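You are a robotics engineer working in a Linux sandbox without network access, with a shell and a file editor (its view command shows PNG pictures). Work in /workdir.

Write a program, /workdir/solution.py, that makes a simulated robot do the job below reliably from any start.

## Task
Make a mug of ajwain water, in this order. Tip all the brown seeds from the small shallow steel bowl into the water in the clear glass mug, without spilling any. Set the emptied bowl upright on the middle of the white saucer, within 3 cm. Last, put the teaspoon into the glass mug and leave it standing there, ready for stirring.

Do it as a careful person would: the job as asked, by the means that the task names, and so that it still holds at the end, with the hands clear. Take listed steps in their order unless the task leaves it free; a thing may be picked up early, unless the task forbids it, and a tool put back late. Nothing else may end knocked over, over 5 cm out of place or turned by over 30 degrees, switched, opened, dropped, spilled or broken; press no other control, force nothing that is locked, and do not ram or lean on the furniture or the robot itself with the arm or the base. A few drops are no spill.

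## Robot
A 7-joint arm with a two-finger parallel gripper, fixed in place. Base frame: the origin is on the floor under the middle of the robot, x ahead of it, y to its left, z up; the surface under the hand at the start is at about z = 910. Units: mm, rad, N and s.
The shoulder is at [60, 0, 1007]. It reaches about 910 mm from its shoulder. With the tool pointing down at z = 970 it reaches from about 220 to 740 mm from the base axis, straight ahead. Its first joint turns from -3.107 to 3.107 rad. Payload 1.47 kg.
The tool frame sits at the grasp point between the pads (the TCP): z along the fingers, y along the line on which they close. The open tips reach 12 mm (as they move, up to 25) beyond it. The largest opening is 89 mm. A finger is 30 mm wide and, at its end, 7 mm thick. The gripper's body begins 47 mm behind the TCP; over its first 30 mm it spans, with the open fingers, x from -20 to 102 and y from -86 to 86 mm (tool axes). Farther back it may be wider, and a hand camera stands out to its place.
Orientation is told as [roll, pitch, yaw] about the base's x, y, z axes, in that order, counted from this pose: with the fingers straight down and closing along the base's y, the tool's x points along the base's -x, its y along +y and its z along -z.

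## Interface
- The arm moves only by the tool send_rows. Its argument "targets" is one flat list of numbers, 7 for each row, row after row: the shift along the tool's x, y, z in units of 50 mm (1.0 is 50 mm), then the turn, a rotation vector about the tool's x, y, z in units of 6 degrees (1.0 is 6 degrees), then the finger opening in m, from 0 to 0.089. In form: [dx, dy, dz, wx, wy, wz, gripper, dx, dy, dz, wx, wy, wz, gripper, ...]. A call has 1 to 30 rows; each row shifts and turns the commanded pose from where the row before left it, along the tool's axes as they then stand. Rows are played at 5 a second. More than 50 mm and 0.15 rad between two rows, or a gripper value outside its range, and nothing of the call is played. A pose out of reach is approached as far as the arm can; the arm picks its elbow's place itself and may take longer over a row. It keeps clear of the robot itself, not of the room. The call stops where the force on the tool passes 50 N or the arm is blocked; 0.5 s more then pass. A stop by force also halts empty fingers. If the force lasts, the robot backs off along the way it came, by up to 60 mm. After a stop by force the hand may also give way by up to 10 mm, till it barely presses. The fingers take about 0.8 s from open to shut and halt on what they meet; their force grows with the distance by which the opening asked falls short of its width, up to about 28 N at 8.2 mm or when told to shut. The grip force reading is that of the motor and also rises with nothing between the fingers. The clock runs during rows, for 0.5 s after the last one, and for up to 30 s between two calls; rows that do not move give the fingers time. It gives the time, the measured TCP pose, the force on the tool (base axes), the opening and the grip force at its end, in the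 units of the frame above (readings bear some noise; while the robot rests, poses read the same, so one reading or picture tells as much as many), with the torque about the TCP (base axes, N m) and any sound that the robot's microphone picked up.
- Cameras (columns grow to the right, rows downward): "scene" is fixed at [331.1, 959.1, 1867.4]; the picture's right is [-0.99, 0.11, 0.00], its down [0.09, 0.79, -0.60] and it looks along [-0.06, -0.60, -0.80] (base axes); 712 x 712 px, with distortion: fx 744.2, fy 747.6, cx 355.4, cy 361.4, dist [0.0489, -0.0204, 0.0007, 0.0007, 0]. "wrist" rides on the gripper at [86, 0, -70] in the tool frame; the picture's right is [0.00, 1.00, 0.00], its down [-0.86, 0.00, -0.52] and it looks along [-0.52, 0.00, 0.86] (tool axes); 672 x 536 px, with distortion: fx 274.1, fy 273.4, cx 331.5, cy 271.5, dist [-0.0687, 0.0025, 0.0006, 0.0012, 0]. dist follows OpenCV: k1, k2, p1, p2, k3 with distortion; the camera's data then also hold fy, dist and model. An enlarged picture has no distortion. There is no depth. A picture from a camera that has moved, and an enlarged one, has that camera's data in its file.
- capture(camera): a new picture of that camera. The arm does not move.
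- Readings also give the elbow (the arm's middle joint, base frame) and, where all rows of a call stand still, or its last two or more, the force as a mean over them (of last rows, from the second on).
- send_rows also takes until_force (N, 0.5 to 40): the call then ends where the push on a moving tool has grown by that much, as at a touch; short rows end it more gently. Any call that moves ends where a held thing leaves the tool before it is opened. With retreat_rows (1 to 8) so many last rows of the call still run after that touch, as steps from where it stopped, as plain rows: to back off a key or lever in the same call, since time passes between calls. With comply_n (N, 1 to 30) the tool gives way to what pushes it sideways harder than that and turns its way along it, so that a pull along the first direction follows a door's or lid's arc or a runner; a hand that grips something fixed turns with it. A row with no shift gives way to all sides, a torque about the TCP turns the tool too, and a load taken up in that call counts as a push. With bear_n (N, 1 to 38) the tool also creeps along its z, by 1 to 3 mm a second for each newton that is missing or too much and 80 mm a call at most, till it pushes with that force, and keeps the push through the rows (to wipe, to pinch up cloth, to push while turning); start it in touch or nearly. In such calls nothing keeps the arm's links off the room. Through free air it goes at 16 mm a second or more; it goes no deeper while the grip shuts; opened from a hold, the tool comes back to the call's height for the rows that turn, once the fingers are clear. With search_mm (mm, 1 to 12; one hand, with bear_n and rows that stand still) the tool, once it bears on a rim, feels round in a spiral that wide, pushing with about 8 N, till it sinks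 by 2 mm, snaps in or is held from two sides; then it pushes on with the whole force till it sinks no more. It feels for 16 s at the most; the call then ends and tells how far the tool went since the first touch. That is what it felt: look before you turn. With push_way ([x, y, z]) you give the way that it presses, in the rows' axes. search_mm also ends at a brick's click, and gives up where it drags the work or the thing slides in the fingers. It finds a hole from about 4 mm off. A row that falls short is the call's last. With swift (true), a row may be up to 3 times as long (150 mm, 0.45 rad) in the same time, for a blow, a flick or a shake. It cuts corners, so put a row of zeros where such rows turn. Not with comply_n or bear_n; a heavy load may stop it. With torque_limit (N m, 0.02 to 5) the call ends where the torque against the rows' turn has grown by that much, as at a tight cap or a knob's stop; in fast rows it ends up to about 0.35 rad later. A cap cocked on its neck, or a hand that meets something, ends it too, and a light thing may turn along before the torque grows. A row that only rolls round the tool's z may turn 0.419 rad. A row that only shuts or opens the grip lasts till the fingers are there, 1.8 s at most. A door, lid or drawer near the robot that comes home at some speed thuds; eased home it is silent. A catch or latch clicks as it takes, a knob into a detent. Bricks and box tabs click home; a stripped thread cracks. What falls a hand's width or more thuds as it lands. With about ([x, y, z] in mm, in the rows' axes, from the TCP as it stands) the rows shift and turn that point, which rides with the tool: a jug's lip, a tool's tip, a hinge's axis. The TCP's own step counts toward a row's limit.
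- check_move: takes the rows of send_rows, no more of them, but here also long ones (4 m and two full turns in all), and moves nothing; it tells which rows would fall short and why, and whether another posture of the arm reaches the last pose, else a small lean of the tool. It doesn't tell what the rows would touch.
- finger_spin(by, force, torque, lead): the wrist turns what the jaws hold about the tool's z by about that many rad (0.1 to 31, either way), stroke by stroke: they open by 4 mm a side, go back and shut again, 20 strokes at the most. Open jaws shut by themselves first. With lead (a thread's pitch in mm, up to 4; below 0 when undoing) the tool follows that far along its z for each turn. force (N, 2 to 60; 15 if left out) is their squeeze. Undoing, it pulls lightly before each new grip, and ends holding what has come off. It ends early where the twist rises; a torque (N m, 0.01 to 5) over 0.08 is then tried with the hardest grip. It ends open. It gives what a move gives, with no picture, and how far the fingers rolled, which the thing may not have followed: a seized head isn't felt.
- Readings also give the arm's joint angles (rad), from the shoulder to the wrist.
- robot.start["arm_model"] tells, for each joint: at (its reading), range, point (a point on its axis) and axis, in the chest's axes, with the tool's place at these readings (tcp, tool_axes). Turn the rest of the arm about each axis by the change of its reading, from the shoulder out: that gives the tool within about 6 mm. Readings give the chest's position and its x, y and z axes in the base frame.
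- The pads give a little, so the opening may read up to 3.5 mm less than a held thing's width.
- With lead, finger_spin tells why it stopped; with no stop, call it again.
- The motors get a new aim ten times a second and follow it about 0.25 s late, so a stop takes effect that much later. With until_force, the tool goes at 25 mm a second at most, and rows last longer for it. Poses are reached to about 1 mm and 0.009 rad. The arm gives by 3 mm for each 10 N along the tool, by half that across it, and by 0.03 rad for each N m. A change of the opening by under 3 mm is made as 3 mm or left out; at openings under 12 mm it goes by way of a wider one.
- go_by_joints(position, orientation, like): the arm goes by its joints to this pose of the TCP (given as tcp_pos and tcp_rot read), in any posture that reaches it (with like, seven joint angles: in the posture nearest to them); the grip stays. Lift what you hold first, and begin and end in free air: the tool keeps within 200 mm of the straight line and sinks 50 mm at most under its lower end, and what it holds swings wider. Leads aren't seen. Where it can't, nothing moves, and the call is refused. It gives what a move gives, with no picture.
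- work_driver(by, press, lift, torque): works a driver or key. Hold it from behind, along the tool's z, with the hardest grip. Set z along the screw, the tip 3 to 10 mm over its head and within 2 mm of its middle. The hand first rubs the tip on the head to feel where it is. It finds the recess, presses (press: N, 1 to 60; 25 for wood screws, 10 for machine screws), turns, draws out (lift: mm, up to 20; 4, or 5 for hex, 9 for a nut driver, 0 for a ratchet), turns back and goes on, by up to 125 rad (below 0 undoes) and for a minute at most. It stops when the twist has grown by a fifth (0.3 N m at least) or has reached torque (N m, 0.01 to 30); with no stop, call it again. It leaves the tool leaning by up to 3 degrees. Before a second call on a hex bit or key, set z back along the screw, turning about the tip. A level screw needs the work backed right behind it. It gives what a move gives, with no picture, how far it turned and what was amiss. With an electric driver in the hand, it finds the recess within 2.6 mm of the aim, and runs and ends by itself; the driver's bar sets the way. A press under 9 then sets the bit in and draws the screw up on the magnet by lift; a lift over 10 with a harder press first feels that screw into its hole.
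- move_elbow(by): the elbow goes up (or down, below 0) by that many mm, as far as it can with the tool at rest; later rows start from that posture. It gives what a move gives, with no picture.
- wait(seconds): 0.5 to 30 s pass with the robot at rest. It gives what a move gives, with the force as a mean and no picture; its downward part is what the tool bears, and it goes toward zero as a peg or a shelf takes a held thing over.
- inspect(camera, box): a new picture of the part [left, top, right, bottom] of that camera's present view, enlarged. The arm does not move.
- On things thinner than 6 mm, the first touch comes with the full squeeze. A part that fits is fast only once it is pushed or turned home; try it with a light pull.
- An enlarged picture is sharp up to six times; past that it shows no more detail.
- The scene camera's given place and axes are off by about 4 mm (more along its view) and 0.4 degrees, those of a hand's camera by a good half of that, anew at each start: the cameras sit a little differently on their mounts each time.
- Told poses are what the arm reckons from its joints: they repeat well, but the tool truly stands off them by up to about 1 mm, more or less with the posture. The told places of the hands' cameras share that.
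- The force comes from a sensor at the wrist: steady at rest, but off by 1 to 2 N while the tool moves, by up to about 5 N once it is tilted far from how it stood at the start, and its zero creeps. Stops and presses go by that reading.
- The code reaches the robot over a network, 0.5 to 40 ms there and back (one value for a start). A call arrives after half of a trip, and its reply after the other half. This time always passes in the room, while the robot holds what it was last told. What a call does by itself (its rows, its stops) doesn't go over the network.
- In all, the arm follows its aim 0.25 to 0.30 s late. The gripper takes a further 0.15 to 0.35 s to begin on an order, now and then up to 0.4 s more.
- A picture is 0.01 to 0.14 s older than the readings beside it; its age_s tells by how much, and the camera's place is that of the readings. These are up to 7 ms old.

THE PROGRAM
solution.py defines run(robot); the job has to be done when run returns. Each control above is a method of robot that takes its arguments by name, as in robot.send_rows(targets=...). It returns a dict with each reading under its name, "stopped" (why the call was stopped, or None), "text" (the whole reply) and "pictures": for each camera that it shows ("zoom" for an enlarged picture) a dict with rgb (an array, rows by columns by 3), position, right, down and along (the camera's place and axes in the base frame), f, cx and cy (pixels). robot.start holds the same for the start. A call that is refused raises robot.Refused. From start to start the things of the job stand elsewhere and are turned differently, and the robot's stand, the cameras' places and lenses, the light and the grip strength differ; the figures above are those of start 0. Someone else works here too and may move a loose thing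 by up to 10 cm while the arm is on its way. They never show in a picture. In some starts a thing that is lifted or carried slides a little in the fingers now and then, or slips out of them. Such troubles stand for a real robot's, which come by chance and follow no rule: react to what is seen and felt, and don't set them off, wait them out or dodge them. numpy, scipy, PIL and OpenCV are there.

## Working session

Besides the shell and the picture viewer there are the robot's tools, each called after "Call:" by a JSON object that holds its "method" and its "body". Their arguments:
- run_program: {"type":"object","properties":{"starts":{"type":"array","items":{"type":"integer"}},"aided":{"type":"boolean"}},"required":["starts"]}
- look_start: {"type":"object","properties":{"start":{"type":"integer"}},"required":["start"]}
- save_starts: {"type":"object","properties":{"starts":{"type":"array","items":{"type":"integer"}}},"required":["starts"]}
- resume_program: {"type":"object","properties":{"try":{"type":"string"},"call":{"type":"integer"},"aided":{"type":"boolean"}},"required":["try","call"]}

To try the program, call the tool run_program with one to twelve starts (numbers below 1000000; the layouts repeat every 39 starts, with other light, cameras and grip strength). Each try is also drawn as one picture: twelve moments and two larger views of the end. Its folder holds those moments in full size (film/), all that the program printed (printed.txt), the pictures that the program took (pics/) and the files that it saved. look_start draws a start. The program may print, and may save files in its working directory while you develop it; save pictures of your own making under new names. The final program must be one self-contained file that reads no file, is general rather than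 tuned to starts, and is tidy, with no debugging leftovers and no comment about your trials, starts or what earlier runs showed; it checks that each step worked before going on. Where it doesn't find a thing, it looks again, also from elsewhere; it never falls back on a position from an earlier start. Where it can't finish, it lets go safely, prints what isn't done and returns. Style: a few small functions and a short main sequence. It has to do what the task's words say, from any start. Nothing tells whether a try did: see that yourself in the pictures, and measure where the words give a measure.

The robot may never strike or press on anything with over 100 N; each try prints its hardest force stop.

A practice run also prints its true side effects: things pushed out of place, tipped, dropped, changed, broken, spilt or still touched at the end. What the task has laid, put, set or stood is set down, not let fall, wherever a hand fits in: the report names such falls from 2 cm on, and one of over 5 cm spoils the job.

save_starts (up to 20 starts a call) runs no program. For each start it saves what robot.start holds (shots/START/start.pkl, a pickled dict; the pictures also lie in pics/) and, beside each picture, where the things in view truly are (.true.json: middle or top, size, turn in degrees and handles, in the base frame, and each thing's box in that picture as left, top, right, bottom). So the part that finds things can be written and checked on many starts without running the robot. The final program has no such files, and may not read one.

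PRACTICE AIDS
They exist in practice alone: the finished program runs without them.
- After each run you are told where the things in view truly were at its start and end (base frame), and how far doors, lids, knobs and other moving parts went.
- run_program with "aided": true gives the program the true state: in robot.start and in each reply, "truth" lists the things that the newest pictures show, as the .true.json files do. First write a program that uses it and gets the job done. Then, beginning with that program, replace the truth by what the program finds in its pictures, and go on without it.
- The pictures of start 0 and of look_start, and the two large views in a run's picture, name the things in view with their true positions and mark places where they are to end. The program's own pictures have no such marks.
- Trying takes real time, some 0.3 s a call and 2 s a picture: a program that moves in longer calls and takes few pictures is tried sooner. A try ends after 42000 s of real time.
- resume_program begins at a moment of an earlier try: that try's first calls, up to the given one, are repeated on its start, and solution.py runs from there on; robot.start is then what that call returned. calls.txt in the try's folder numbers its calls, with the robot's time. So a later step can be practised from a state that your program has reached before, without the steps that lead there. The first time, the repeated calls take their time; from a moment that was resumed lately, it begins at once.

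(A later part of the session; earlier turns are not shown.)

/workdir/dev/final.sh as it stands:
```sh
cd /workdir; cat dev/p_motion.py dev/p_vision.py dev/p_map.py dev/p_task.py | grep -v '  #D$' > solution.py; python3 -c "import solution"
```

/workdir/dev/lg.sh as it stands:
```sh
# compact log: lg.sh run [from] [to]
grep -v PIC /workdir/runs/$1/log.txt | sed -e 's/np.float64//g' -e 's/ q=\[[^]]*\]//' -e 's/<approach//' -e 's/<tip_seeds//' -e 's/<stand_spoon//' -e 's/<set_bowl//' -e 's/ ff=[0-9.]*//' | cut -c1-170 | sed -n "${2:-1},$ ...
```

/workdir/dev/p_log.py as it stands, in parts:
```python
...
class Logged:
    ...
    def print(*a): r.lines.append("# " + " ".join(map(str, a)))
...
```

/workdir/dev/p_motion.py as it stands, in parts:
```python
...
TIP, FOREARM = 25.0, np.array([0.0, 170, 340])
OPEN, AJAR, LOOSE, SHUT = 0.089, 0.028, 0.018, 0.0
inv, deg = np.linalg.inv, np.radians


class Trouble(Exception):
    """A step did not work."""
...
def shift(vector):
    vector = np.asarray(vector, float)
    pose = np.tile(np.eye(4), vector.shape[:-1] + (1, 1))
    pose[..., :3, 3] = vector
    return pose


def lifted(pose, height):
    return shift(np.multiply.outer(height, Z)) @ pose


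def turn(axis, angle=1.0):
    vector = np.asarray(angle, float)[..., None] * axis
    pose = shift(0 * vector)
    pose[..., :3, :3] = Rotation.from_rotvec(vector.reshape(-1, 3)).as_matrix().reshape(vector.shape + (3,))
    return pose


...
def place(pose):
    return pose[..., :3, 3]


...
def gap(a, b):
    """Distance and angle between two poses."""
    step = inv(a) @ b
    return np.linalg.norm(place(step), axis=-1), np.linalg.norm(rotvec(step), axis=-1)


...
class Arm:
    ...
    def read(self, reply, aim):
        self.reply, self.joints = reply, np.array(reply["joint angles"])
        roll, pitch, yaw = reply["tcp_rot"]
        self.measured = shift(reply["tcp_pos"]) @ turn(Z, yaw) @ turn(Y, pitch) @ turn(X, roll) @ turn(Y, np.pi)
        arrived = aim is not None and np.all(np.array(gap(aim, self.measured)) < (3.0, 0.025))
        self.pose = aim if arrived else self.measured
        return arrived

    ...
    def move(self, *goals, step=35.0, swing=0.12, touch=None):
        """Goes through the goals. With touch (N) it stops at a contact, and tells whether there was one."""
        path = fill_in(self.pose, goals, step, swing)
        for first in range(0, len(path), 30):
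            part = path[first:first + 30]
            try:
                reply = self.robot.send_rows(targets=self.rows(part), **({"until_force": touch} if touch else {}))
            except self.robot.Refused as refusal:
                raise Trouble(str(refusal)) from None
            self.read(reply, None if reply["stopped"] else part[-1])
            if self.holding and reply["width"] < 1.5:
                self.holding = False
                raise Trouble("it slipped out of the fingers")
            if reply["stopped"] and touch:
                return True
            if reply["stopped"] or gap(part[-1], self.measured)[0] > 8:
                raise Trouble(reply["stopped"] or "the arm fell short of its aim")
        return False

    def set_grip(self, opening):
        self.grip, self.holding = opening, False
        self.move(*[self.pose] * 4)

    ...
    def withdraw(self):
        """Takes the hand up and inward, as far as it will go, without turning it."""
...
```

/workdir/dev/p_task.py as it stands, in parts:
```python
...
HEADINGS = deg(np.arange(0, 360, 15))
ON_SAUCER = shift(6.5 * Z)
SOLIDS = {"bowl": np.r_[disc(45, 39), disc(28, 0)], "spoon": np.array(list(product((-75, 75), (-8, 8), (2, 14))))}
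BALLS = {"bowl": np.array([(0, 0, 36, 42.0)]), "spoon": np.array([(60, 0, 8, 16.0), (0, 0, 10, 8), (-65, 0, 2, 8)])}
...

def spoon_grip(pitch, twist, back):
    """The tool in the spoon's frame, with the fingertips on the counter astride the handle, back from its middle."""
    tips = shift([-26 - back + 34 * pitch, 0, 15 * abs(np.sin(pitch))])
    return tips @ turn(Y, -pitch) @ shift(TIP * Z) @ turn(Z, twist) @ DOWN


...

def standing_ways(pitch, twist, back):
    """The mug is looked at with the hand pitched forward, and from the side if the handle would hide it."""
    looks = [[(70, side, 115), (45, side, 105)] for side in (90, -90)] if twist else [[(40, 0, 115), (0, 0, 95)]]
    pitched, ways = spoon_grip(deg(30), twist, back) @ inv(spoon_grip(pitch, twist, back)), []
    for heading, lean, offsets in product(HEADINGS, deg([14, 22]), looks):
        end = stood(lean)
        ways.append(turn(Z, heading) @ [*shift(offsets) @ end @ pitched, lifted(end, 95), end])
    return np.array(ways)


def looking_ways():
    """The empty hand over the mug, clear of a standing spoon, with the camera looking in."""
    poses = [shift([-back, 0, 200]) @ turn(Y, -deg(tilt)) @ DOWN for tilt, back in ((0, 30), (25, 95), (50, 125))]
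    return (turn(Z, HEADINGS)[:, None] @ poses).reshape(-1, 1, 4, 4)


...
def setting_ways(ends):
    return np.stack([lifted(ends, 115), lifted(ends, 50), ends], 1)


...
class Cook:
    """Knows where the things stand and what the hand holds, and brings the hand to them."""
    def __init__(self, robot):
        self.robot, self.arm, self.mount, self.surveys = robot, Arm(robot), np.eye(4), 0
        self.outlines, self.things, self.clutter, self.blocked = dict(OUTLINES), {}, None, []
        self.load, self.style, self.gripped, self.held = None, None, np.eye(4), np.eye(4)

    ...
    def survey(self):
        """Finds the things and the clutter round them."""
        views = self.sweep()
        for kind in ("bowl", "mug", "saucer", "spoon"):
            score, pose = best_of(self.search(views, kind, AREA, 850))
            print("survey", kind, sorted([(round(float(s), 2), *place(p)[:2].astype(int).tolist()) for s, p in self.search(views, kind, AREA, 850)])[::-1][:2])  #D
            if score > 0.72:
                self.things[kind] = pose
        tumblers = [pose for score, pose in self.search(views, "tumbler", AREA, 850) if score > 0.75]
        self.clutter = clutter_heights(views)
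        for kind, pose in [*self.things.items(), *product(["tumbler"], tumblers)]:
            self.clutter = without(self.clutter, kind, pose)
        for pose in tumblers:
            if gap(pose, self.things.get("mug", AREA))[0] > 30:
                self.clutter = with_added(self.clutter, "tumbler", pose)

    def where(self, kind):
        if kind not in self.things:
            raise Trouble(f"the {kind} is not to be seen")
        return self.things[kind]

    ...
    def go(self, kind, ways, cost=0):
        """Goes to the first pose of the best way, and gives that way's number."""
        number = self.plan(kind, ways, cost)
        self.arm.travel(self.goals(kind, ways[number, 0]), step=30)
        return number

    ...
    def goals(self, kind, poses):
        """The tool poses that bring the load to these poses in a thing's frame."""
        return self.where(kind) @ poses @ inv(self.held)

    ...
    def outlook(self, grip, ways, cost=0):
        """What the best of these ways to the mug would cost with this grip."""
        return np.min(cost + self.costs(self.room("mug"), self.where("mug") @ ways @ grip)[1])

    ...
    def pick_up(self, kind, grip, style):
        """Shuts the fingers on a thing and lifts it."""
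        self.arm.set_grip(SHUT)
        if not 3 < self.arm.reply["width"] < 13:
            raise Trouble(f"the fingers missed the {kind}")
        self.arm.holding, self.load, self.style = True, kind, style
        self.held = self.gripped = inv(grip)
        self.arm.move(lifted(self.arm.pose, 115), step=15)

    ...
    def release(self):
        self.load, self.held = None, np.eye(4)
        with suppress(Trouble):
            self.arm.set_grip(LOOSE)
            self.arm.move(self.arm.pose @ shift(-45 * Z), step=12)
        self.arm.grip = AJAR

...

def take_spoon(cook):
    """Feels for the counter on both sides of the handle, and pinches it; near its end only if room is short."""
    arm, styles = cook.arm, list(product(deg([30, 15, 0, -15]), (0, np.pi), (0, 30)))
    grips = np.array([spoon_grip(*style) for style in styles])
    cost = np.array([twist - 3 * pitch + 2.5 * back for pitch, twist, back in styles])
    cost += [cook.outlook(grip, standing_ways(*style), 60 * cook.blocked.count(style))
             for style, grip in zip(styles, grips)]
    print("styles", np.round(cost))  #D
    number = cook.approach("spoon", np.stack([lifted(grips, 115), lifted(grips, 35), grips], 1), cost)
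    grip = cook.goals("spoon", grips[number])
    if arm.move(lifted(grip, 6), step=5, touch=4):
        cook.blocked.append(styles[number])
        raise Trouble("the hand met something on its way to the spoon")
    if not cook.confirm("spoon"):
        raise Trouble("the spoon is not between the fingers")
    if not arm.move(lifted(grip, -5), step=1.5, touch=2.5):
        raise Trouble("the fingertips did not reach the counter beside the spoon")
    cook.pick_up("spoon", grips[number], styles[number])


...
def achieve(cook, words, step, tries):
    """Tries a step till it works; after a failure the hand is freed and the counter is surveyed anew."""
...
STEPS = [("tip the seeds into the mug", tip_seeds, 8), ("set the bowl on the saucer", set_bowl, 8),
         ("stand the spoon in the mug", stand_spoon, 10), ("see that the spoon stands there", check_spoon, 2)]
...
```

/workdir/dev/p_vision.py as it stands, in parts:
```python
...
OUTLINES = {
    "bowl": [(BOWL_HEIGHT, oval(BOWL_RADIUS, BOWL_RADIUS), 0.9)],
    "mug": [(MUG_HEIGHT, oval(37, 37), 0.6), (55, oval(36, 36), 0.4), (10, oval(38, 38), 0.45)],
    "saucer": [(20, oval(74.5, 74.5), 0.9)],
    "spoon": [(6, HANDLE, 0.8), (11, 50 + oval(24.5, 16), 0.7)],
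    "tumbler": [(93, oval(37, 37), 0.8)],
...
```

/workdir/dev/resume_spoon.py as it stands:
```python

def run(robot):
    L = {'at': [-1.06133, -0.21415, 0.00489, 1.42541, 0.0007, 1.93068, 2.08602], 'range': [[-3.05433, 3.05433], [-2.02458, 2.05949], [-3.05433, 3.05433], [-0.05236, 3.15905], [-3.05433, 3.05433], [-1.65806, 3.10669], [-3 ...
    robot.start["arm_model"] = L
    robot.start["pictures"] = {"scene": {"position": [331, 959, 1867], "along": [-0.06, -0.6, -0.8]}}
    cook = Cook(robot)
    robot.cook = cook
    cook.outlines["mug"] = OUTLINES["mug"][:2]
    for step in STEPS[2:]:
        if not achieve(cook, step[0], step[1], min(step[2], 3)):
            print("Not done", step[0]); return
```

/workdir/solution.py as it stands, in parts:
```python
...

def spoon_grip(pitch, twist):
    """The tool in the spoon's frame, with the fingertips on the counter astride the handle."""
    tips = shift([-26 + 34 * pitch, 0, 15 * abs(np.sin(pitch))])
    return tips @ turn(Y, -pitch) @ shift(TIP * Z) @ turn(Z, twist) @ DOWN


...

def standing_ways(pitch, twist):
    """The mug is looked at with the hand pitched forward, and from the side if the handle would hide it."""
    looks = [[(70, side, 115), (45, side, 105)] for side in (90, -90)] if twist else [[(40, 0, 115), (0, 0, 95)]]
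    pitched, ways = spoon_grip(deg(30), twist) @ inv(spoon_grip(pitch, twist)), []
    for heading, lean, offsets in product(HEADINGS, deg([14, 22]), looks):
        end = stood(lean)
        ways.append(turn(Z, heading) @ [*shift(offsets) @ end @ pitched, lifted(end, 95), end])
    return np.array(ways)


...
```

View /tmp/m.png

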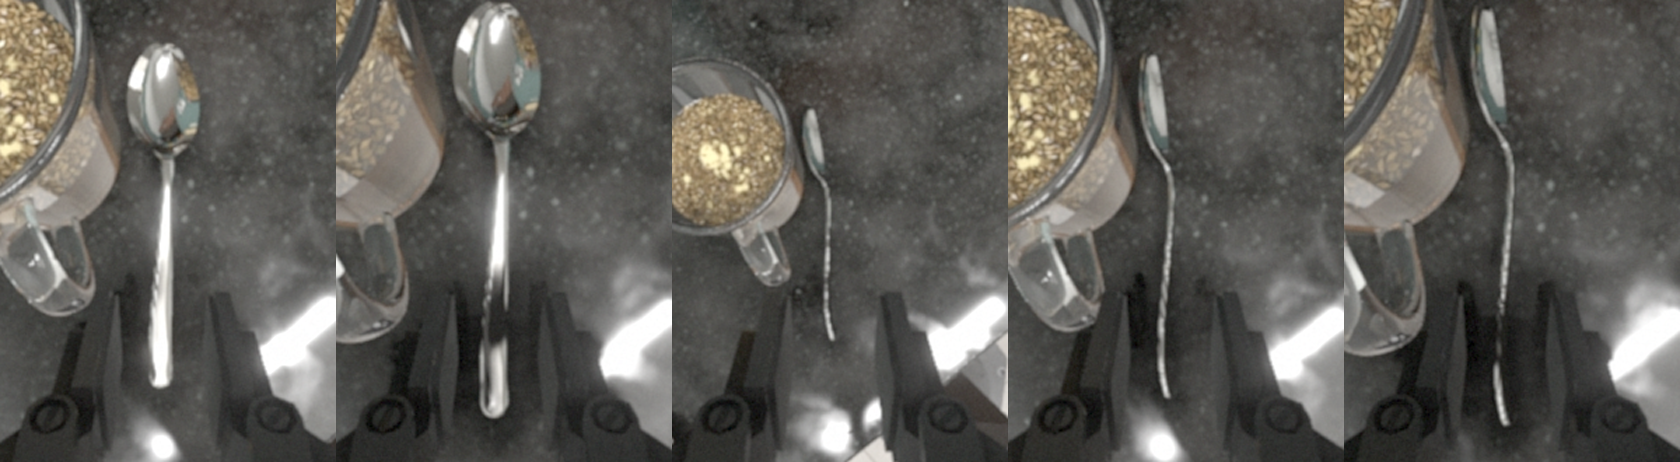

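```bash
cd /workdir; grep -h "slipped" -B1 runs/0{17,18,27}_*/log.txt | grep -o " w=[0-9.-]*" | tr '\n' ' '; python3 - <<'E'
p = "dev/p_task.py"; s = open(p).read()
s = s.replace('if not 3 < self.arm.reply["width"] < 13:', 'if not EMPTY < self.arm.reply["width"] < 13:')
open(p, "w").write(s)
p = "dev/p_motion.py"; s = open(p).read()
s = s.replace('reply["width"] < 1.5:', 'reply["width"] < EMPTY:')
s = s.replace('''OPEN, AJAR, LOOSE, SHUT = 0.089, 0.028, 0.018, 0.0
''', '''OPEN, AJAR, LOOSE, SHUT = 0.089, 0.028, 0.018, 0.0
EMPTY = 1.2  # fingers that shut to less than this hold nothing
''')
open(p, "w").write(s)
E
cat dev/p_motion.py dev/p_vision.py dev/p_map.py dev/p_task.py dev/resume_spoon.py dev/p_log.py > solution.py; python3 -c "import solution"
```

```text
 w=0.0  w=0.0 
```

Call:
{"method": "resume_program", "body": {"try": "040_start2042", "call": 87}}

```text
start 2042: the program ran to its end; ended at 416 s after 150 calls; force stops 0; side effects: none; picture: runs/042_start2042/film.png
truly, at the start (base frame, mm): seed bowl middle [655.0, 393.0, 929.0], turned -155.0 degrees; glass mug middle [399.0, 388.0, 955.0], turned -149.0 degrees; saucer middle [186.0, 475.0, 920.0], turned -104.0 degrees; teaspoon middle [670.0, 215.0, 918.0], turned -28.0 degrees
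truly, at the end (base frame, mm): seed bowl middle [182.0, 474.0, 936.0], turned -104.0 degrees; glass mug middle [400.0, 391.0, 955.0], turned -151.0 degrees; saucer middle [186.0, 475.0, 920.0], turned -104.0 degrees; teaspoon middle [425.0, 350.0, 918.0], turned 23.0 degrees
truly, parts that move: kettle switch turns from 0 (shut) to 14 (open) degrees: 0 at the start, 0 to 0 on the way, 0 at the end; grinder dial turns from 0 (shut) to 144 (open) degrees: 0 at the start, 0 to 0 on the way, 0 at the end
# Trouble while trying to stand the spoon in the mug: it slipped out of the fingers.
# Trouble while trying to stand the spoon in the mug: the hand met something on its way to the spoon.
# again spoon 0.92 [424.9 350.8]
# Trouble while trying to stand the spoon in the mug: the hand met something on its way to the spoon.
# Not done stand the spoon in the mug
```

```bash
cd /workdir; cp dev/final_v4.py solution.py; sh dev/lg.sh $(ls runs | tail -1) 7 50 | cut -c1-130
```

```text
# plan spoon 1 tried 0 effort 28.7 total 107.6
33 travel<take_spoon t=215.1 p=[337.0, 336.1, 1054.1] F=[-0.1, -1.5, 0.4] w=28.4 
# confirm spoon 1.11 [385.1 338.8] 3.2
36 take_spoon t=216.8 p=[334.1, 333.5, 974.2] F=[-0.1, -1.3, 0.6] w=28.4 
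# confirm spoon 1.1 [385.1 338.8] 0.0
39 take_spoon t=218.6 p=[334.8, 333.6, 945.4] F=[-0.1, -1.4, 0.7] w=28.4 
# confirm spoon 1.06 [385.1 338.8] 0.0
41 take_spoon t=220.5 p=[334.8, 334.1, 939.5] F=[0.1, -1.6, 0.9] w=28.4 ['stopped in row 7: the force on the tool changed by as mu
42 set_grip<pick_up<take_spoon t=222.5 p=[335.4, 335.4, 945.1] F=[-0.2, -2.3, 9.3] w=2.4 
43 pick_up<take_spoon t=224.6 p=[335.3, 333.7, 1054.9] F=[0.1, -1.4, 0.1] w=2.4 
# plan mug 36 tried 0 effort 11.5 total 11.5
45 travel t=227.8 p=[365.4, 345.5, 1097.5] F=[0.5, -0.4, 0.3] w=0.0 ['heard: thud', 'stopped in row 12: the held thing left the to
# Trouble while trying to stand the spoon in the mug: it slipped out of the fingers.
46 set_grip<release<free_hand t=229.5 p=[365.5, 345.4, 1097.5] F=[0.5, -0.3, 0.6] w=18.0 
47 release<free_hand t=230.9 p=[365.8, 345.2, 1142.2] F=[0.5, -0.2, 0.4] w=18.0 
48 withdraw<free_hand t=232.2 p=[365.6, 345.6, 1192.5] F=[0.4, -0.4, 0.4] w=28.0 
49 withdraw<free_hand t=233.4 p=[319.0, 301.0, 1249.4] F=[0.6, -0.2, 0.4] w=28.0 
# survey bowl [(0.91, 178, 478), (0.5, 286, 790)]
# survey mug [(1.33, 410, 398), (0.63, 190, 454)]
# survey saucer [(1.07, 184, 478), (0.36, 152, 850)]
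# survey spoon [(0.94, 428, 352), (0.69, 90, 842)]
# styles [ 34.  79.  36.  81.  35.  83.  36.  83.  59. 107.  51.  86. 140. 236.
  88.  98.]
# plan spoon 1 tried 0 effort 160.4 total 239.3
82 travel<take_spoon t=308.3 p=[381.8, 331.8, 1054.8] F=[-0.4, -1.7, 0.4] w=28.4 
# confirm spoon 1.09 [425.3 350.8] 3.0
85 take_spoon t=310.0 p=[378.4, 331.9, 973.8] F=[-0.2, -2.0, 0.2] w=28.4 
# confirm spoon 1.06 [425.3 350.8] 0.0
88 take_spoon t=311.4 p=[378.4, 332.0, 963.2] F=[-0.4, -1.8, 0.5] w=28.4 ['stopped in row 5: the force on the tool changed by as m
# Trouble while trying to stand the spoon in the mug: the hand met something on its way to the spoon.
89 set_grip<release<free_hand t=313.2 p=[378.4, 332.0, 963.2] F=[-0.4, -1.9, 0.5] w=18.4 
90 release<free_hand t=314.6 p=[357.4, 322.9, 1001.5] F=[-0.2, -1.8, 0.4] w=18.4 
91 withdraw<free_hand t=315.9 p=[358.5, 322.9, 1052.7] F=[-0.3, -1.7, 0.3] w=28.4 
92 withdraw<free_hand t=317.7 p=[357.9, 322.9, 1250.0] F=[-0.2, -2.0, 0.7] w=28.4 
# survey bowl [(0.91, 178, 478), (0.0, 1114, -766)]
# survey mug [(1.35, 412, 398), (0.59, 186, 458)]
# survey saucer [(1.09, 184, 478), (0.0, 1108, -814)]
# survey spoon [(0.9, 428, 354), (0.69, 94, 846)]
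# styles [ 34. 139.  36.  81.  36.  84.  36.  83.  60. 108.  51.  86. 151. 241.
  88.  99.]
# plan spoon 3 tried 0 effort 206.4 total 287.4
125 travel<take_spoon t=393.9 p=[381.4, 330.8, 1058.4] F=[-0.5, -1.7, 0.6] w=27.6 
126 travel<take_spoon t=395.1 p=[380.2, 336.0, 1054.9] F=[-0.5, -1.9, 0.5] w=27.6 
# confirm spoon 0.85 [426.8 351.4] 2.8
```

```bash
cd /workdir; python3 - <<'E'
p = "dev/p_task.py"; s = open(p).read()
def rep(a, b):
    global s
    assert s.count(a) == 1, a
    s = s.replace(a, b)
rep('''def spoon_grip(pitch, twist, back):
    """The tool in the spoon's frame, with the fingertips on the counter astride the handle, back from its middle."""
    tips = shift([-26 - back + 34 * pitch, 0, 15 * abs(np.sin(pitch))])''', '''def spoon_grip(pitch, twist):
    """The tool in the spoon's frame, with the fingertips on the counter astride the handle."""
    tips = shift(PINCH + [34 * pitch, 0, 15 * abs(np.sin(pitch))])''')
rep("ON_SAUCER = shift(6.5 * Z)\n", "ON_SAUCER, PINCH = shift(6.5 * Z), -26 * X\n")
rep("def standing_ways(pitch, twist, back):", "def standing_ways(pitch, twist):")
rep("spoon_grip(deg(30), twist, back) @ inv(spoon_grip(pitch, twist, back)), []", "spoon_grip(deg(30), twist) @ inv(spoon_grip(pitch, twist)), []")
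rep('''def take_spoon(cook):
    """Feels for the counter on both sides of the handle, and pinches it; near its end only if room is short."""
    arm, styles = cook.arm, list(product(deg([30, 15, 0, -15]), (0, np.pi), (0, 30)))
    grips = np.array([spoon_grip(*style) for style in styles])
    cost = np.array([twist - 3 * pitch + 2.5 * back for pitch, twist, back in styles])
    cost += [cook.outlook(grip, standing_ways(*style), 60 * cook.blocked.count(style))
             for style, grip in zip(styles, grips)]
''', '''def slide_spoon(cook):
    """Presses the shut fingertips on a spoon that has strayed, and draws it back towards where it first lay."""
    arm, homeward = cook.arm, place(inv(cook.where("spoon")) @ cook.first_seen["spoon"])
    ways, cost = sliding_ways(homeward * min(120 / (np.linalg.norm(homeward) + 1), 1))
    _, press, end = cook.goals("spoon", ways[cook.go("spoon", ways, cost)])
    arm.set_grip(SHUT)
    if arm.move(lifted(press, -5), step=2.5, touch=3) and gap(arm.pose, press)[0] < 15:
        pressed = lifted(arm.pose, -1.5)
        arm.move(pressed, shift(place(end) - place(press)) @ pressed, step=6)
    arm.move(lifted(arm.pose, 50), step=10)


def take_spoon(cook):
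    """Feels for the counter on both sides of the handle, and pinches it."""
    if gap(cook.where("spoon") @ shift(PINCH), cook.where("mug"))[0] < 90:
        slide_spoon(cook)
        raise Trouble("the spoon lay too near the mug")
    arm, styles = cook.arm, list(product(deg([30, 15, 0, -15]), (0, np.pi)))
    grips = np.array([spoon_grip(*style) for style in styles])
    cost = np.array([twist - 3 * pitch + cook.outlook(grip, standing_ways(pitch, twist))
                     for (pitch, twist), grip in zip(styles, grips)])
''')
rep('''        cook.blocked.append(styles[number])
''', '''        arm.move(lifted(grip, 115), step=15)
        slide_spoon(cook)
''')
rep("self.outlines, self.things, self.clutter, self.blocked = dict(OUTLINES), {}, None, []", "self.outlines, self.things, self.first_seen, self.clutter = dict(OUTLINES), {}, {}, None")
rep('''            if score > 0.72:
                self.things[kind] = pose
''', '''            if score > 0.72:
                self.things[kind] = pose
                self.first_seen.setdefault(kind, pose)
''')
rep('''def looking_ways():''', '''def sliding_ways(stride):
    """The empty hand, leaning, with a corner of its fingertips on either end of the spoon and then a stride on."""
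    ways, cost = [], []
    for along, heading, twist, veer in product((50, -60), HEADINGS[::2], (0, np.pi), (0, -0.9, 0.9)):
        press = shift([along, 0, 4]) @ turn(Z, heading) @ shift(-PINCH) @ spoon_grip(deg(30), twist)
        ways.append([lifted(press, 115), press, shift(turn(Z, veer)[:3, :3] @ stride) @ press])
        cost.append(30 * abs(veer) + 20 * (along * stride[0] < 0))
    return np.array(ways), np.array(cost)


def looking_ways():''')
open(p, "w").write(s)
s = open("dev/resume_spoon.py").read()
s = s.replace('''    for step in STEPS[2:]:''', '''    cook.first_seen["spoon"] = shift([670, 215, 910])
    for step in STEPS[2:]:''').replace("min(step[2], 3)", "min(step[2], 4)")
open("dev/resume_spoon.py", "w").write(s)
E
cat dev/p_motion.py dev/p_vision.py dev/p_map.py dev/p_task.py dev/resume_spoon.py dev/p_log.py > solution.py; python3 -c "import solution; print(solution.sliding_ways(solution.X*100)[0].shape)"
```

```text
(144, 3, 4, 4)
```

Call:
{"method": "resume_program", "body": {"try": "040_start2042", "call": 87}}

```text
start 2042: the program ran to its end; ended at 434 s after 144 calls; force stops 0; side effects: none; picture: runs/043_start2042/film.png
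truly, at the start (base frame, mm): seed bowl middle [655.0, 393.0, 929.0], turned -155.0 degrees; glass mug middle [399.0, 388.0, 955.0], turned -149.0 degrees; saucer middle [186.0, 475.0, 920.0], turned -104.0 degrees; teaspoon middle [670.0, 215.0, 918.0], turned -28.0 degrees
truly, at the end (base frame, mm): seed bowl middle [182.0, 474.0, 936.0], turned -104.0 degrees; glass mug middle [399.0, 388.0, 955.0], turned -149.0 degrees; saucer middle [186.0, 475.0, 920.0], turned -104.0 degrees; teaspoon middle [409.0, 411.0, 978.0], turned -88.0 degrees; glass mug top [411.0, 396.0, 919.0], turned -149.0 degrees
truly, parts that move: kettle switch turns from 0 (shut) to 14 (open) degrees: 0 at the start, 0 to 0 on the way, 0 at the end; grinder dial turns from 0 (shut) to 144 (open) degrees: 0 at the start, 0 to 0 on the way, 0 at the end; kettle lid turns from 0 (shut) to 82 (open) degrees: -0 at the start, -0 to -0 on the way, -0 at the end
# Trouble while trying to stand the spoon in the mug: the spoon lay too near the mug.
# Trouble while trying to stand the spoon in the mug: the spoon lay too near the mug.
```

```bash
cd /workdir; cp dev/final_v4.py solution.py; sh dev/lg.sh $(ls runs | tail -1) | grep -v -e "survey [bms][oua][wgu]" -e free_hand -e styles | cut -c1-120 | head -60
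```

```text
# survey spoon [(1.02, 388, 340), (0.0, 1144, -264)]
# plan spoon 84 tried 0 effort 20.1 total 40.1
33 travel<slide_spoon<take_spoon t=212.6 p=[329.8, 340.8, 1058.2] F=[-0.4, -1.4, 0.6] w=28.4 
34 set_grip<slide_spoon<take_spoon t=214.5 p=[329.8, 340.7, 1058.2] F=[-0.4, -1.4, 0.6] w=0.0 
35 slide_spoon<take_spoon t=221.1 p=[330.4, 340.8, 985.5] F=[-0.8, -1.5, 0.6] w=0.0 
36 slide_spoon<take_spoon t=225.4 p=[330.7, 341.2, 941.1] F=[-0.8, -0.9, 2.6] w=0.0 
37 slide_spoon<take_spoon t=227.0 p=[330.4, 340.7, 990.2] F=[-0.6, -1.6, 0.4] w=0.0 
# Trouble while trying to stand the spoon in the mug: the spoon lay too near the mug.
# survey spoon [(1.01, 388, 340), (0.0, 1144, -264)]
# plan spoon 84 tried 0 effort 19.5 total 39.5
74 travel<slide_spoon<take_spoon t=299.1 p=[330.1, 336.5, 1058.4] F=[-0.4, -1.4, 0.7] w=28.4 
75 set_grip<slide_spoon<take_spoon t=300.8 p=[330.1, 336.5, 1058.5] F=[-0.3, -1.4, 0.6] w=0.0 
76 slide_spoon<take_spoon t=307.4 p=[330.5, 338.3, 983.4] F=[-0.6, -1.7, 0.8] w=0.0 
77 slide_spoon<take_spoon t=311.8 p=[331.7, 338.4, 941.6] F=[-0.7, -2.1, 2.0] w=0.0 ['stopped in row 18: the force on th
78 slide_spoon<take_spoon t=316.5 p=[440.5, 290.4, 941.5] F=[-1.7, -1.3, 3.2] w=0.0 
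79 slide_spoon<take_spoon t=318.1 p=[441.0, 289.6, 989.9] F=[-0.7, -1.7, 0.7] w=0.0 
# Trouble while trying to stand the spoon in the mug: the spoon lay too near the mug.
# survey spoon [(1.03, 498, 292), (0.69, 92, 844)]
# plan spoon 2 tried 0 effort 45.5 total 80.7
116 travel<take_spoon t=396.9 p=[474.7, 289.1, 1053.2] F=[0.1, -1.0, 0.5] w=28.0 
# confirm spoon 1.05 [496.9 292.9] 1.4
119 take_spoon t=398.6 p=[473.5, 290.1, 974.4] F=[0.1, -1.0, 0.8] w=28.0 
# confirm spoon 0.97 [495.1 290.7] 2.8
122 take_spoon t=400.4 p=[472.1, 288.5, 944.1] F=[-0.1, -1.1, 0.7] w=28.0 
# confirm spoon 1.05 [494.1 290.6] 1.0
124 take_spoon t=402.4 p=[471.7, 288.4, 938.2] F=[-0.1, -1.1, 1.3] w=28.0 ['stopped in row 7: the force on the tool chan
125 set_grip<pick_up<take_spoon t=404.3 p=[471.7, 288.4, 938.3] F=[0.2, -0.8, 1.1] w=8.4 
126 pick_up<take_spoon t=406.5 p=[471.4, 288.2, 1054.0] F=[0.4, -0.8, 0.8] w=8.4 
# plan mug 36 tried 0 effort 37.6 total 37.6
128 travel t=412.2 p=[409.1, 355.5, 1132.8] F=[-1.2, -2.0, 0.1] w=8.4 
# confirm mug 0.93 [410. 397.] 1.0
131 stand_spoon t=413.4 p=[409.3, 394.5, 1113.7] F=[-1.2, -1.5, 0.7] w=8.4 
# confirm mug 1.02 [409. 396.] 1.4
134 stand_spoon t=414.6 p=[408.5, 395.6, 1115.8] F=[-1.8, -2.0, 0.3] w=8.4 
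135 stand_spoon t=420.0 p=[408.9, 394.7, 1020.3] F=[-1.7, -2.0, 0.6] w=8.4 
136 set_grip<release t=422.0 p=[408.9, 394.7, 1020.4] F=[-1.7, -1.8, 0.8] w=18.0 
137 release t=423.3 p=[408.1, 354.5, 1041.8] F=[-1.8, -1.9, 0.6] w=18.0 
138 withdraw t=424.7 p=[408.6, 354.5, 1092.0] F=[-1.9, -1.9, 0.7] w=28.0 
139 withdraw t=426.3 p=[377.1, 335.9, 1249.5] F=[-1.7, -1.9, 0.6] w=28.0 
# plan mug 63 tried 0 effort 0.7 total 0.7
141 travel<spoon_stands<check_spoon t=430.7 p=[387.2, 416.6, 1109.0] F=[-0.1, -0.4, 0.8] w=28.0 
# stripe 1.0 0.54 0.12
143 withdraw<check_spoon t=432.1 p=[387.6, 416.0, 1158.9] F=[0.2, -0.5, 0.7] w=28.0 
144 withdraw<check_spoon t=433.7 p=[299.4, 321.2, 1248.6] F=[0.2, -0.2, 0.6] w=28.0 
```

```bash
cd /workdir; python3 - <<'E'
p = "dev/p_task.py"; s = open(p).read()
a = '''    if arm.move(lifted(press, -5), step=2.5, touch=3) and gap(arm.pose, press)[0] < 15:
        pressed = lifted(arm.pose, -1.5)
'''
b = '''    if arm.move(lifted(press, -12), step=2.5, touch=2) and gap(arm.pose, press)[0] < 15:
        pressed = lifted(arm.pose, -2.5)
'''
assert a in s
open(p, "w").write(s.replace(a, b))
E
cat > dev/near_mug.py <<'E'

def run(robot):
    """Scenario: lay the spoon down beside the mug, then let the program fetch it."""
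    cook = Cook(robot)
    robot.cook = cook
    cook.survey()
    rng = np.random.default_rng(int(abs(cook.where("mug")[0, 3])))
    mug, home = cook.where("mug"), cook.where("spoon")
    take_spoon(cook)
    base = np.arctan2(*(place(home) - place(mug))[1::-1])
    seats = np.array([turn(Z, base + a) @ shift([78, 0, 0]) @ turn(Z, s * np.pi / 2) @ shift([-d, 0, 0])
                      for a in (-0.6, 0, 0.6) for s in (1, -1) for d in (0, 25)])
    ways = setting_ways(seats)[:, :1]
    ways = lifted(ways, -75)
    n = cook.go("mug", np.concatenate([lifted(ways, 75), lifted(ways, 25)], 1), rng.uniform(0, 60, len(seats)))
    cook.arm.move(cook.goals("mug", lifted(seats[n], 15)), step=4, touch=2.5)
    cook.release(); cook.arm.withdraw()
    cook.things = {}
    print("SCENE", achieve(cook, "stand the spoon", stand_spoon, 5))
E
cat dev/p_motion.py dev/p_vision.py dev/p_map.py dev/p_task.py dev/near_mug.py dev/p_log.py > solution.py; python3 -c "import solution"
```

```text
(no output)
```

Call:
{"method": "run_program", "body": {"starts": [0,3,36]}}

```text
start 0: the program ran to its end; ended at 390 s after 201 calls; force stops 0; side effects: none; picture: runs/044_start0/film.png
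truly, at the start (base frame, mm): seed bowl middle [455.0, 294.0, 929.0], turned 157.0 degrees; glass mug middle [265.0, 366.0, 955.0], turned 163.0 degrees; saucer middle [145.0, 677.0, 920.0], turned -132.0 degrees; teaspoon middle [617.0, 48.0, 918.0], turned -163.0 degrees; glass mug top [279.0, 361.0, 919.0], turned 163.0 degrees
truly, at the end (base frame, mm): seed bowl middle [455.0, 294.0, 929.0], turned 157.0 degrees; glass mug middle [265.0, 366.0, 955.0], turned 163.0 degrees; saucer middle [145.0, 677.0, 920.0], turned -132.0 degrees; teaspoon middle [271.0, 374.0, 978.0], turned -61.0 degrees
truly, parts that move: induction plate heat dial turns from 210 (shut) to 0 (open) degrees: 210 at the start, 210 to 210 on the way, 210 at the end
# Trouble while trying to stand the spoon: it slipped out of the fingers.
# Trouble while trying to stand the spoon: it slipped out of the fingers.

start 3: the program ran to its end; ended at 229 s after 122 calls; force stops 0; side effects: none; picture: runs/044_start3/film.png
truly, at the start (base frame, mm): seed bowl middle [332.0, 193.0, 929.0], turned -5.0 degrees; glass mug middle [449.0, 472.0, 955.0], turned -126.0 degrees; saucer middle [126.0, 559.0, 920.0], turned -45.0 degrees; teaspoon middle [568.0, 144.0, 918.0], turned -7.0 degrees; steel tumbler middle [226.0, 651.0, 957.0], turned -45.0 degrees
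truly, at the end (base frame, mm): seed bowl middle [332.0, 193.0, 929.0], turned -5.0 degrees; glass mug middle [449.0, 473.0, 955.0], turned -126.0 degrees; saucer middle [126.0, 559.0, 920.0], turned -45.0 degrees; teaspoon middle [472.0, 488.0, 978.0], turned -171.0 degrees; glass mug top [457.0, 485.0, 919.0], turned -126.0 degrees; kettle lid middle [565.0, 687.0, 1105.0], turned to -0.0 degrees (shut 0.0, open 82.0); grinder jar lid middle [397.0, 776.0, 1172.0], turned 160.0 degrees; kettle switch middle [524.0, 598.0, 948.0], turned to 0.0 degrees (shut 0.0, open 14.0); grinder dial middle [368.0, 695.0, 982.0], turned to 0.0 degrees (shut 0.0, open 144.0); steel tumbler middle [226.0, 651.0, 957.0], turned -45.0 degrees; grinder jar middle [375.0, 784.0, 1109.0], turned 160.0 degrees
truly, parts that move: kettle switch turns from 0 (shut) to 14 (open) degrees: 0 at the start, 0 to 0 on the way, 0 at the end; kettle lid turns from 0 (shut) to 82 (open) degrees: -0 at the start, -0 to -0 on the way, -0 at the end; grinder dial turns from 0 (shut) to 144 (open) degrees: 0 at the start, 0 to 0 on the way, 0 at the end
# again spoon 1.1 [643.  115.3]

start 36: the program ran to its end; ended at 208 s after 106 calls; force stops 0; side effects: none; picture: runs/044_start36/film.png
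truly, at the start (base frame, mm): seed bowl middle [328.0, 318.0, 929.0], turned 165.0 degrees; glass mug middle [504.0, 442.0, 955.0], turned 23.0 degrees; saucer middle [51.0, 559.0, 920.0], turned -15.0 degrees; teaspoon middle [467.0, 114.0, 918.0], turned -50.0 degrees
truly, at the end (base frame, mm): seed bowl middle [328.0, 318.0, 929.0], turned 165.0 degrees; glass mug middle [504.0, 442.0, 955.0], turned 23.0 degrees; saucer middle [51.0, 559.0, 920.0], turned -15.0 degrees; teaspoon middle [485.0, 449.0, 978.0], turned -70.0 degrees; glass mug top [491.0, 436.0, 919.0], turned 23.0 degrees
truly, parts that move: kettle switch turns from 0 (shut) to 14 (open) degrees: 0 at the start, 0 to 0 on the way, 0 at the end; grinder dial turns from 0 (shut) to 144 (open) degrees: 0 at the start, 0 to 0 on the way, 0 at the end; kettle lid turns from 0 (shut) to 82 (open) degrees: -0 at the start, -0 to -0 on the way, -0 at the end
```

```bash
cd /workdir; sh dev/final.sh; cp solution.py dev/final_v5.py; for r in $(ls runs | tail -3); do echo == $r; sh dev/lg.sh $r | grep -e "survey spoon" -e "survey mug" -e " slide_spoon" -e Trouble -e SCENE -e "plan spoon" -e Error | cut -c1-100 | head -24; done
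```

```text
== 044_start0
# survey mug [(1.18, 280, 360), (0.0, 1118, 184)]
# survey spoon [(0.88, 618, 46), (0.0, 1144, -262)]
# plan spoon 3 tried 0 effort 26.4 total 63.0
# survey mug [(1.18, 278, 362), (0.47, 444, 292)]
# survey spoon [(1.05, 354, 324), (0.64, 126, 422)]
# plan spoon 0 tried 0 effort 49.0 total 82.5
# Trouble while trying to stand the spoon: it slipped out of the fingers.
# survey mug [(1.38, 280, 360), (0.4, 438, 292)]
# survey spoon [(0.98, 352, 310), (0.71, 504, -710)]
# plan spoon 0 tried 0 effort 32.8 total 66.8
# Trouble while trying to stand the spoon: it slipped out of the fingers.
# survey mug [(1.4, 280, 360), (0.0, 1116, 188)]
# survey spoon [(0.96, 350, 300), (0.71, 506, -706)]
# plan spoon 0 tried 0 effort 23.9 total 57.9
# SCENE True
== 044_start3
# survey mug [(0.99, 454, 482), (0.6, 338, 190)]
# survey spoon [(1.01, 568, 142), (0.0, 1146, -540)]
# plan spoon 0 tried 0 effort 16.1 total 50.3
# plan spoon 0 tried 0 effort 0.3 total 0.3
# plan spoon 0 tried 0 effort 0.3 total 0.3
# plan spoon 0 tried 0 effort 16.9 total 51.1
# survey mug [(1.0, 456, 482), (0.48, 340, 204)]
# survey spoon [(0.88, 456, 398), (0.72, 176, 816)]
# plan spoon 0 tried 0 effort 87.2 total 121.4
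# SCENE True
== 044_start36
# survey mug [(1.04, 490, 436), (0.65, 324, 318)]
# survey spoon [(1.1, 468, 112), (0.0, 1150, -330)]
# plan spoon 0 tried 0 effort 16.1 total 49.9
# survey mug [(1.08, 490, 436), (0.68, 334, 314)]
# survey spoon [(0.92, 460, 364), (0.0, 1120, -362)]
# plan spoon 0 tried 0 effort 80.3 total 114.2
# SCENE True
```

```bash
cd /workdir; cmp solution.py dev/final_v5.py && echo same; awk 'length>120' solution.py; grep -n " 23[0-4]\.. s" runs/042_start2042/calls.txt; cat dev/p_motion.py dev/p_vision.py dev/p_map.py dev/p_task.py dev/resume_spoon.py dev/p_log.py > solution.py
```

```text
same
134:134 230.9 s send_rows
135:135 232.2 s send_rows
136:136 233.4 s send_rows
```

Call:
{"method": "resume_program", "body": {"try": "042_start2042", "call": 136}}

```text
start 2042: the program ran to its end; ended at 444 s after 106 calls; force stops 0; side effects: none; picture: runs/045_start2042/film.png
truly, at the start (base frame, mm): seed bowl middle [655.0, 393.0, 929.0], turned -155.0 degrees; glass mug middle [399.0, 388.0, 955.0], turned -149.0 degrees; saucer middle [186.0, 475.0, 920.0], turned -104.0 degrees; teaspoon middle [670.0, 215.0, 918.0], turned -28.0 degrees
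truly, at the end (base frame, mm): seed bowl middle [182.0, 474.0, 936.0], turned -104.0 degrees; glass mug middle [399.0, 389.0, 955.0], turned -149.0 degrees; saucer middle [186.0, 475.0, 920.0], turned -104.0 degrees; teaspoon middle [410.0, 412.0, 979.0], turned -102.0 degrees; glass mug top [411.0, 396.0, 919.0], turned -149.0 degrees
truly, parts that move: kettle switch turns from 0 (shut) to 14 (open) degrees: 0 at the start, 0 to 0 on the way, 0 at the end; grinder dial turns from 0 (shut) to 144 (open) degrees: 0 at the start, 0 to 0 on the way, 0 at the end; kettle lid turns from 0 (shut) to 82 (open) degrees: -0 at the start, -0 to -0 on the way, -0 at the end
# Trouble while trying to stand the spoon in the mug: the spoon lay too near the mug.
```

```bash
cd /workdir; cp dev/final_v5.py solution.py; sh dev/lg.sh $(ls runs | tail -1) | grep -e "survey spoon" -e " slide_spoon" -e Trouble -e "plan spoon" -e Error -e stripe | cut -c1-100 | head -30
```

```text
# survey spoon [(0.75, 458, 340), (0.0, 1142, -266)]
# plan spoon 36 tried 0 effort 13.5 total 13.5
35 slide_spoon<take_spoon t=315.8 p=[459.6, 296.9, 983.5] F=[-0.6, -1.3, 0.9] w=0.0 
36 slide_spoon<take_spoon t=319.9 p=[459.2, 297.8, 943.8] F=[-0.6, -1.2, 1.1] w=0.0 ['stopped in row
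37 slide_spoon<take_spoon t=324.7 p=[560.8, 238.5, 943.8] F=[-2.6, -0.4, 6.0] w=0.0 
38 slide_spoon<take_spoon t=326.4 p=[561.7, 237.0, 990.7] F=[-0.7, -1.2, 0.6] w=0.0 
# Trouble while trying to stand the spoon in the mug: the spoon lay too near the mug.
# survey spoon [(0.92, 560, 282), (0.0, 1146, -262)]
# plan spoon 3 tried 0 effort 17.1 total 53.5
# stripe 1.0 0.49 0.53
# stripe 1.0 0.54 0.37
```

```bash
cd /workdir; cmp solution.py dev/final_v5.py && echo same; grep -n "print(\|open(\|truth\|#D" solution.py; python3 -m pyflakes solution.py 2>&1 | head
```

```text
same
850:            print(f"Trouble while trying to {words}: {trouble}.")
863:            print("Not done:", "; ".join(words for words, _, _ in STEPS[number:]))
865:    print("The ajwain water is ready for stirring.")
python3.13: No module named pyflakes
```

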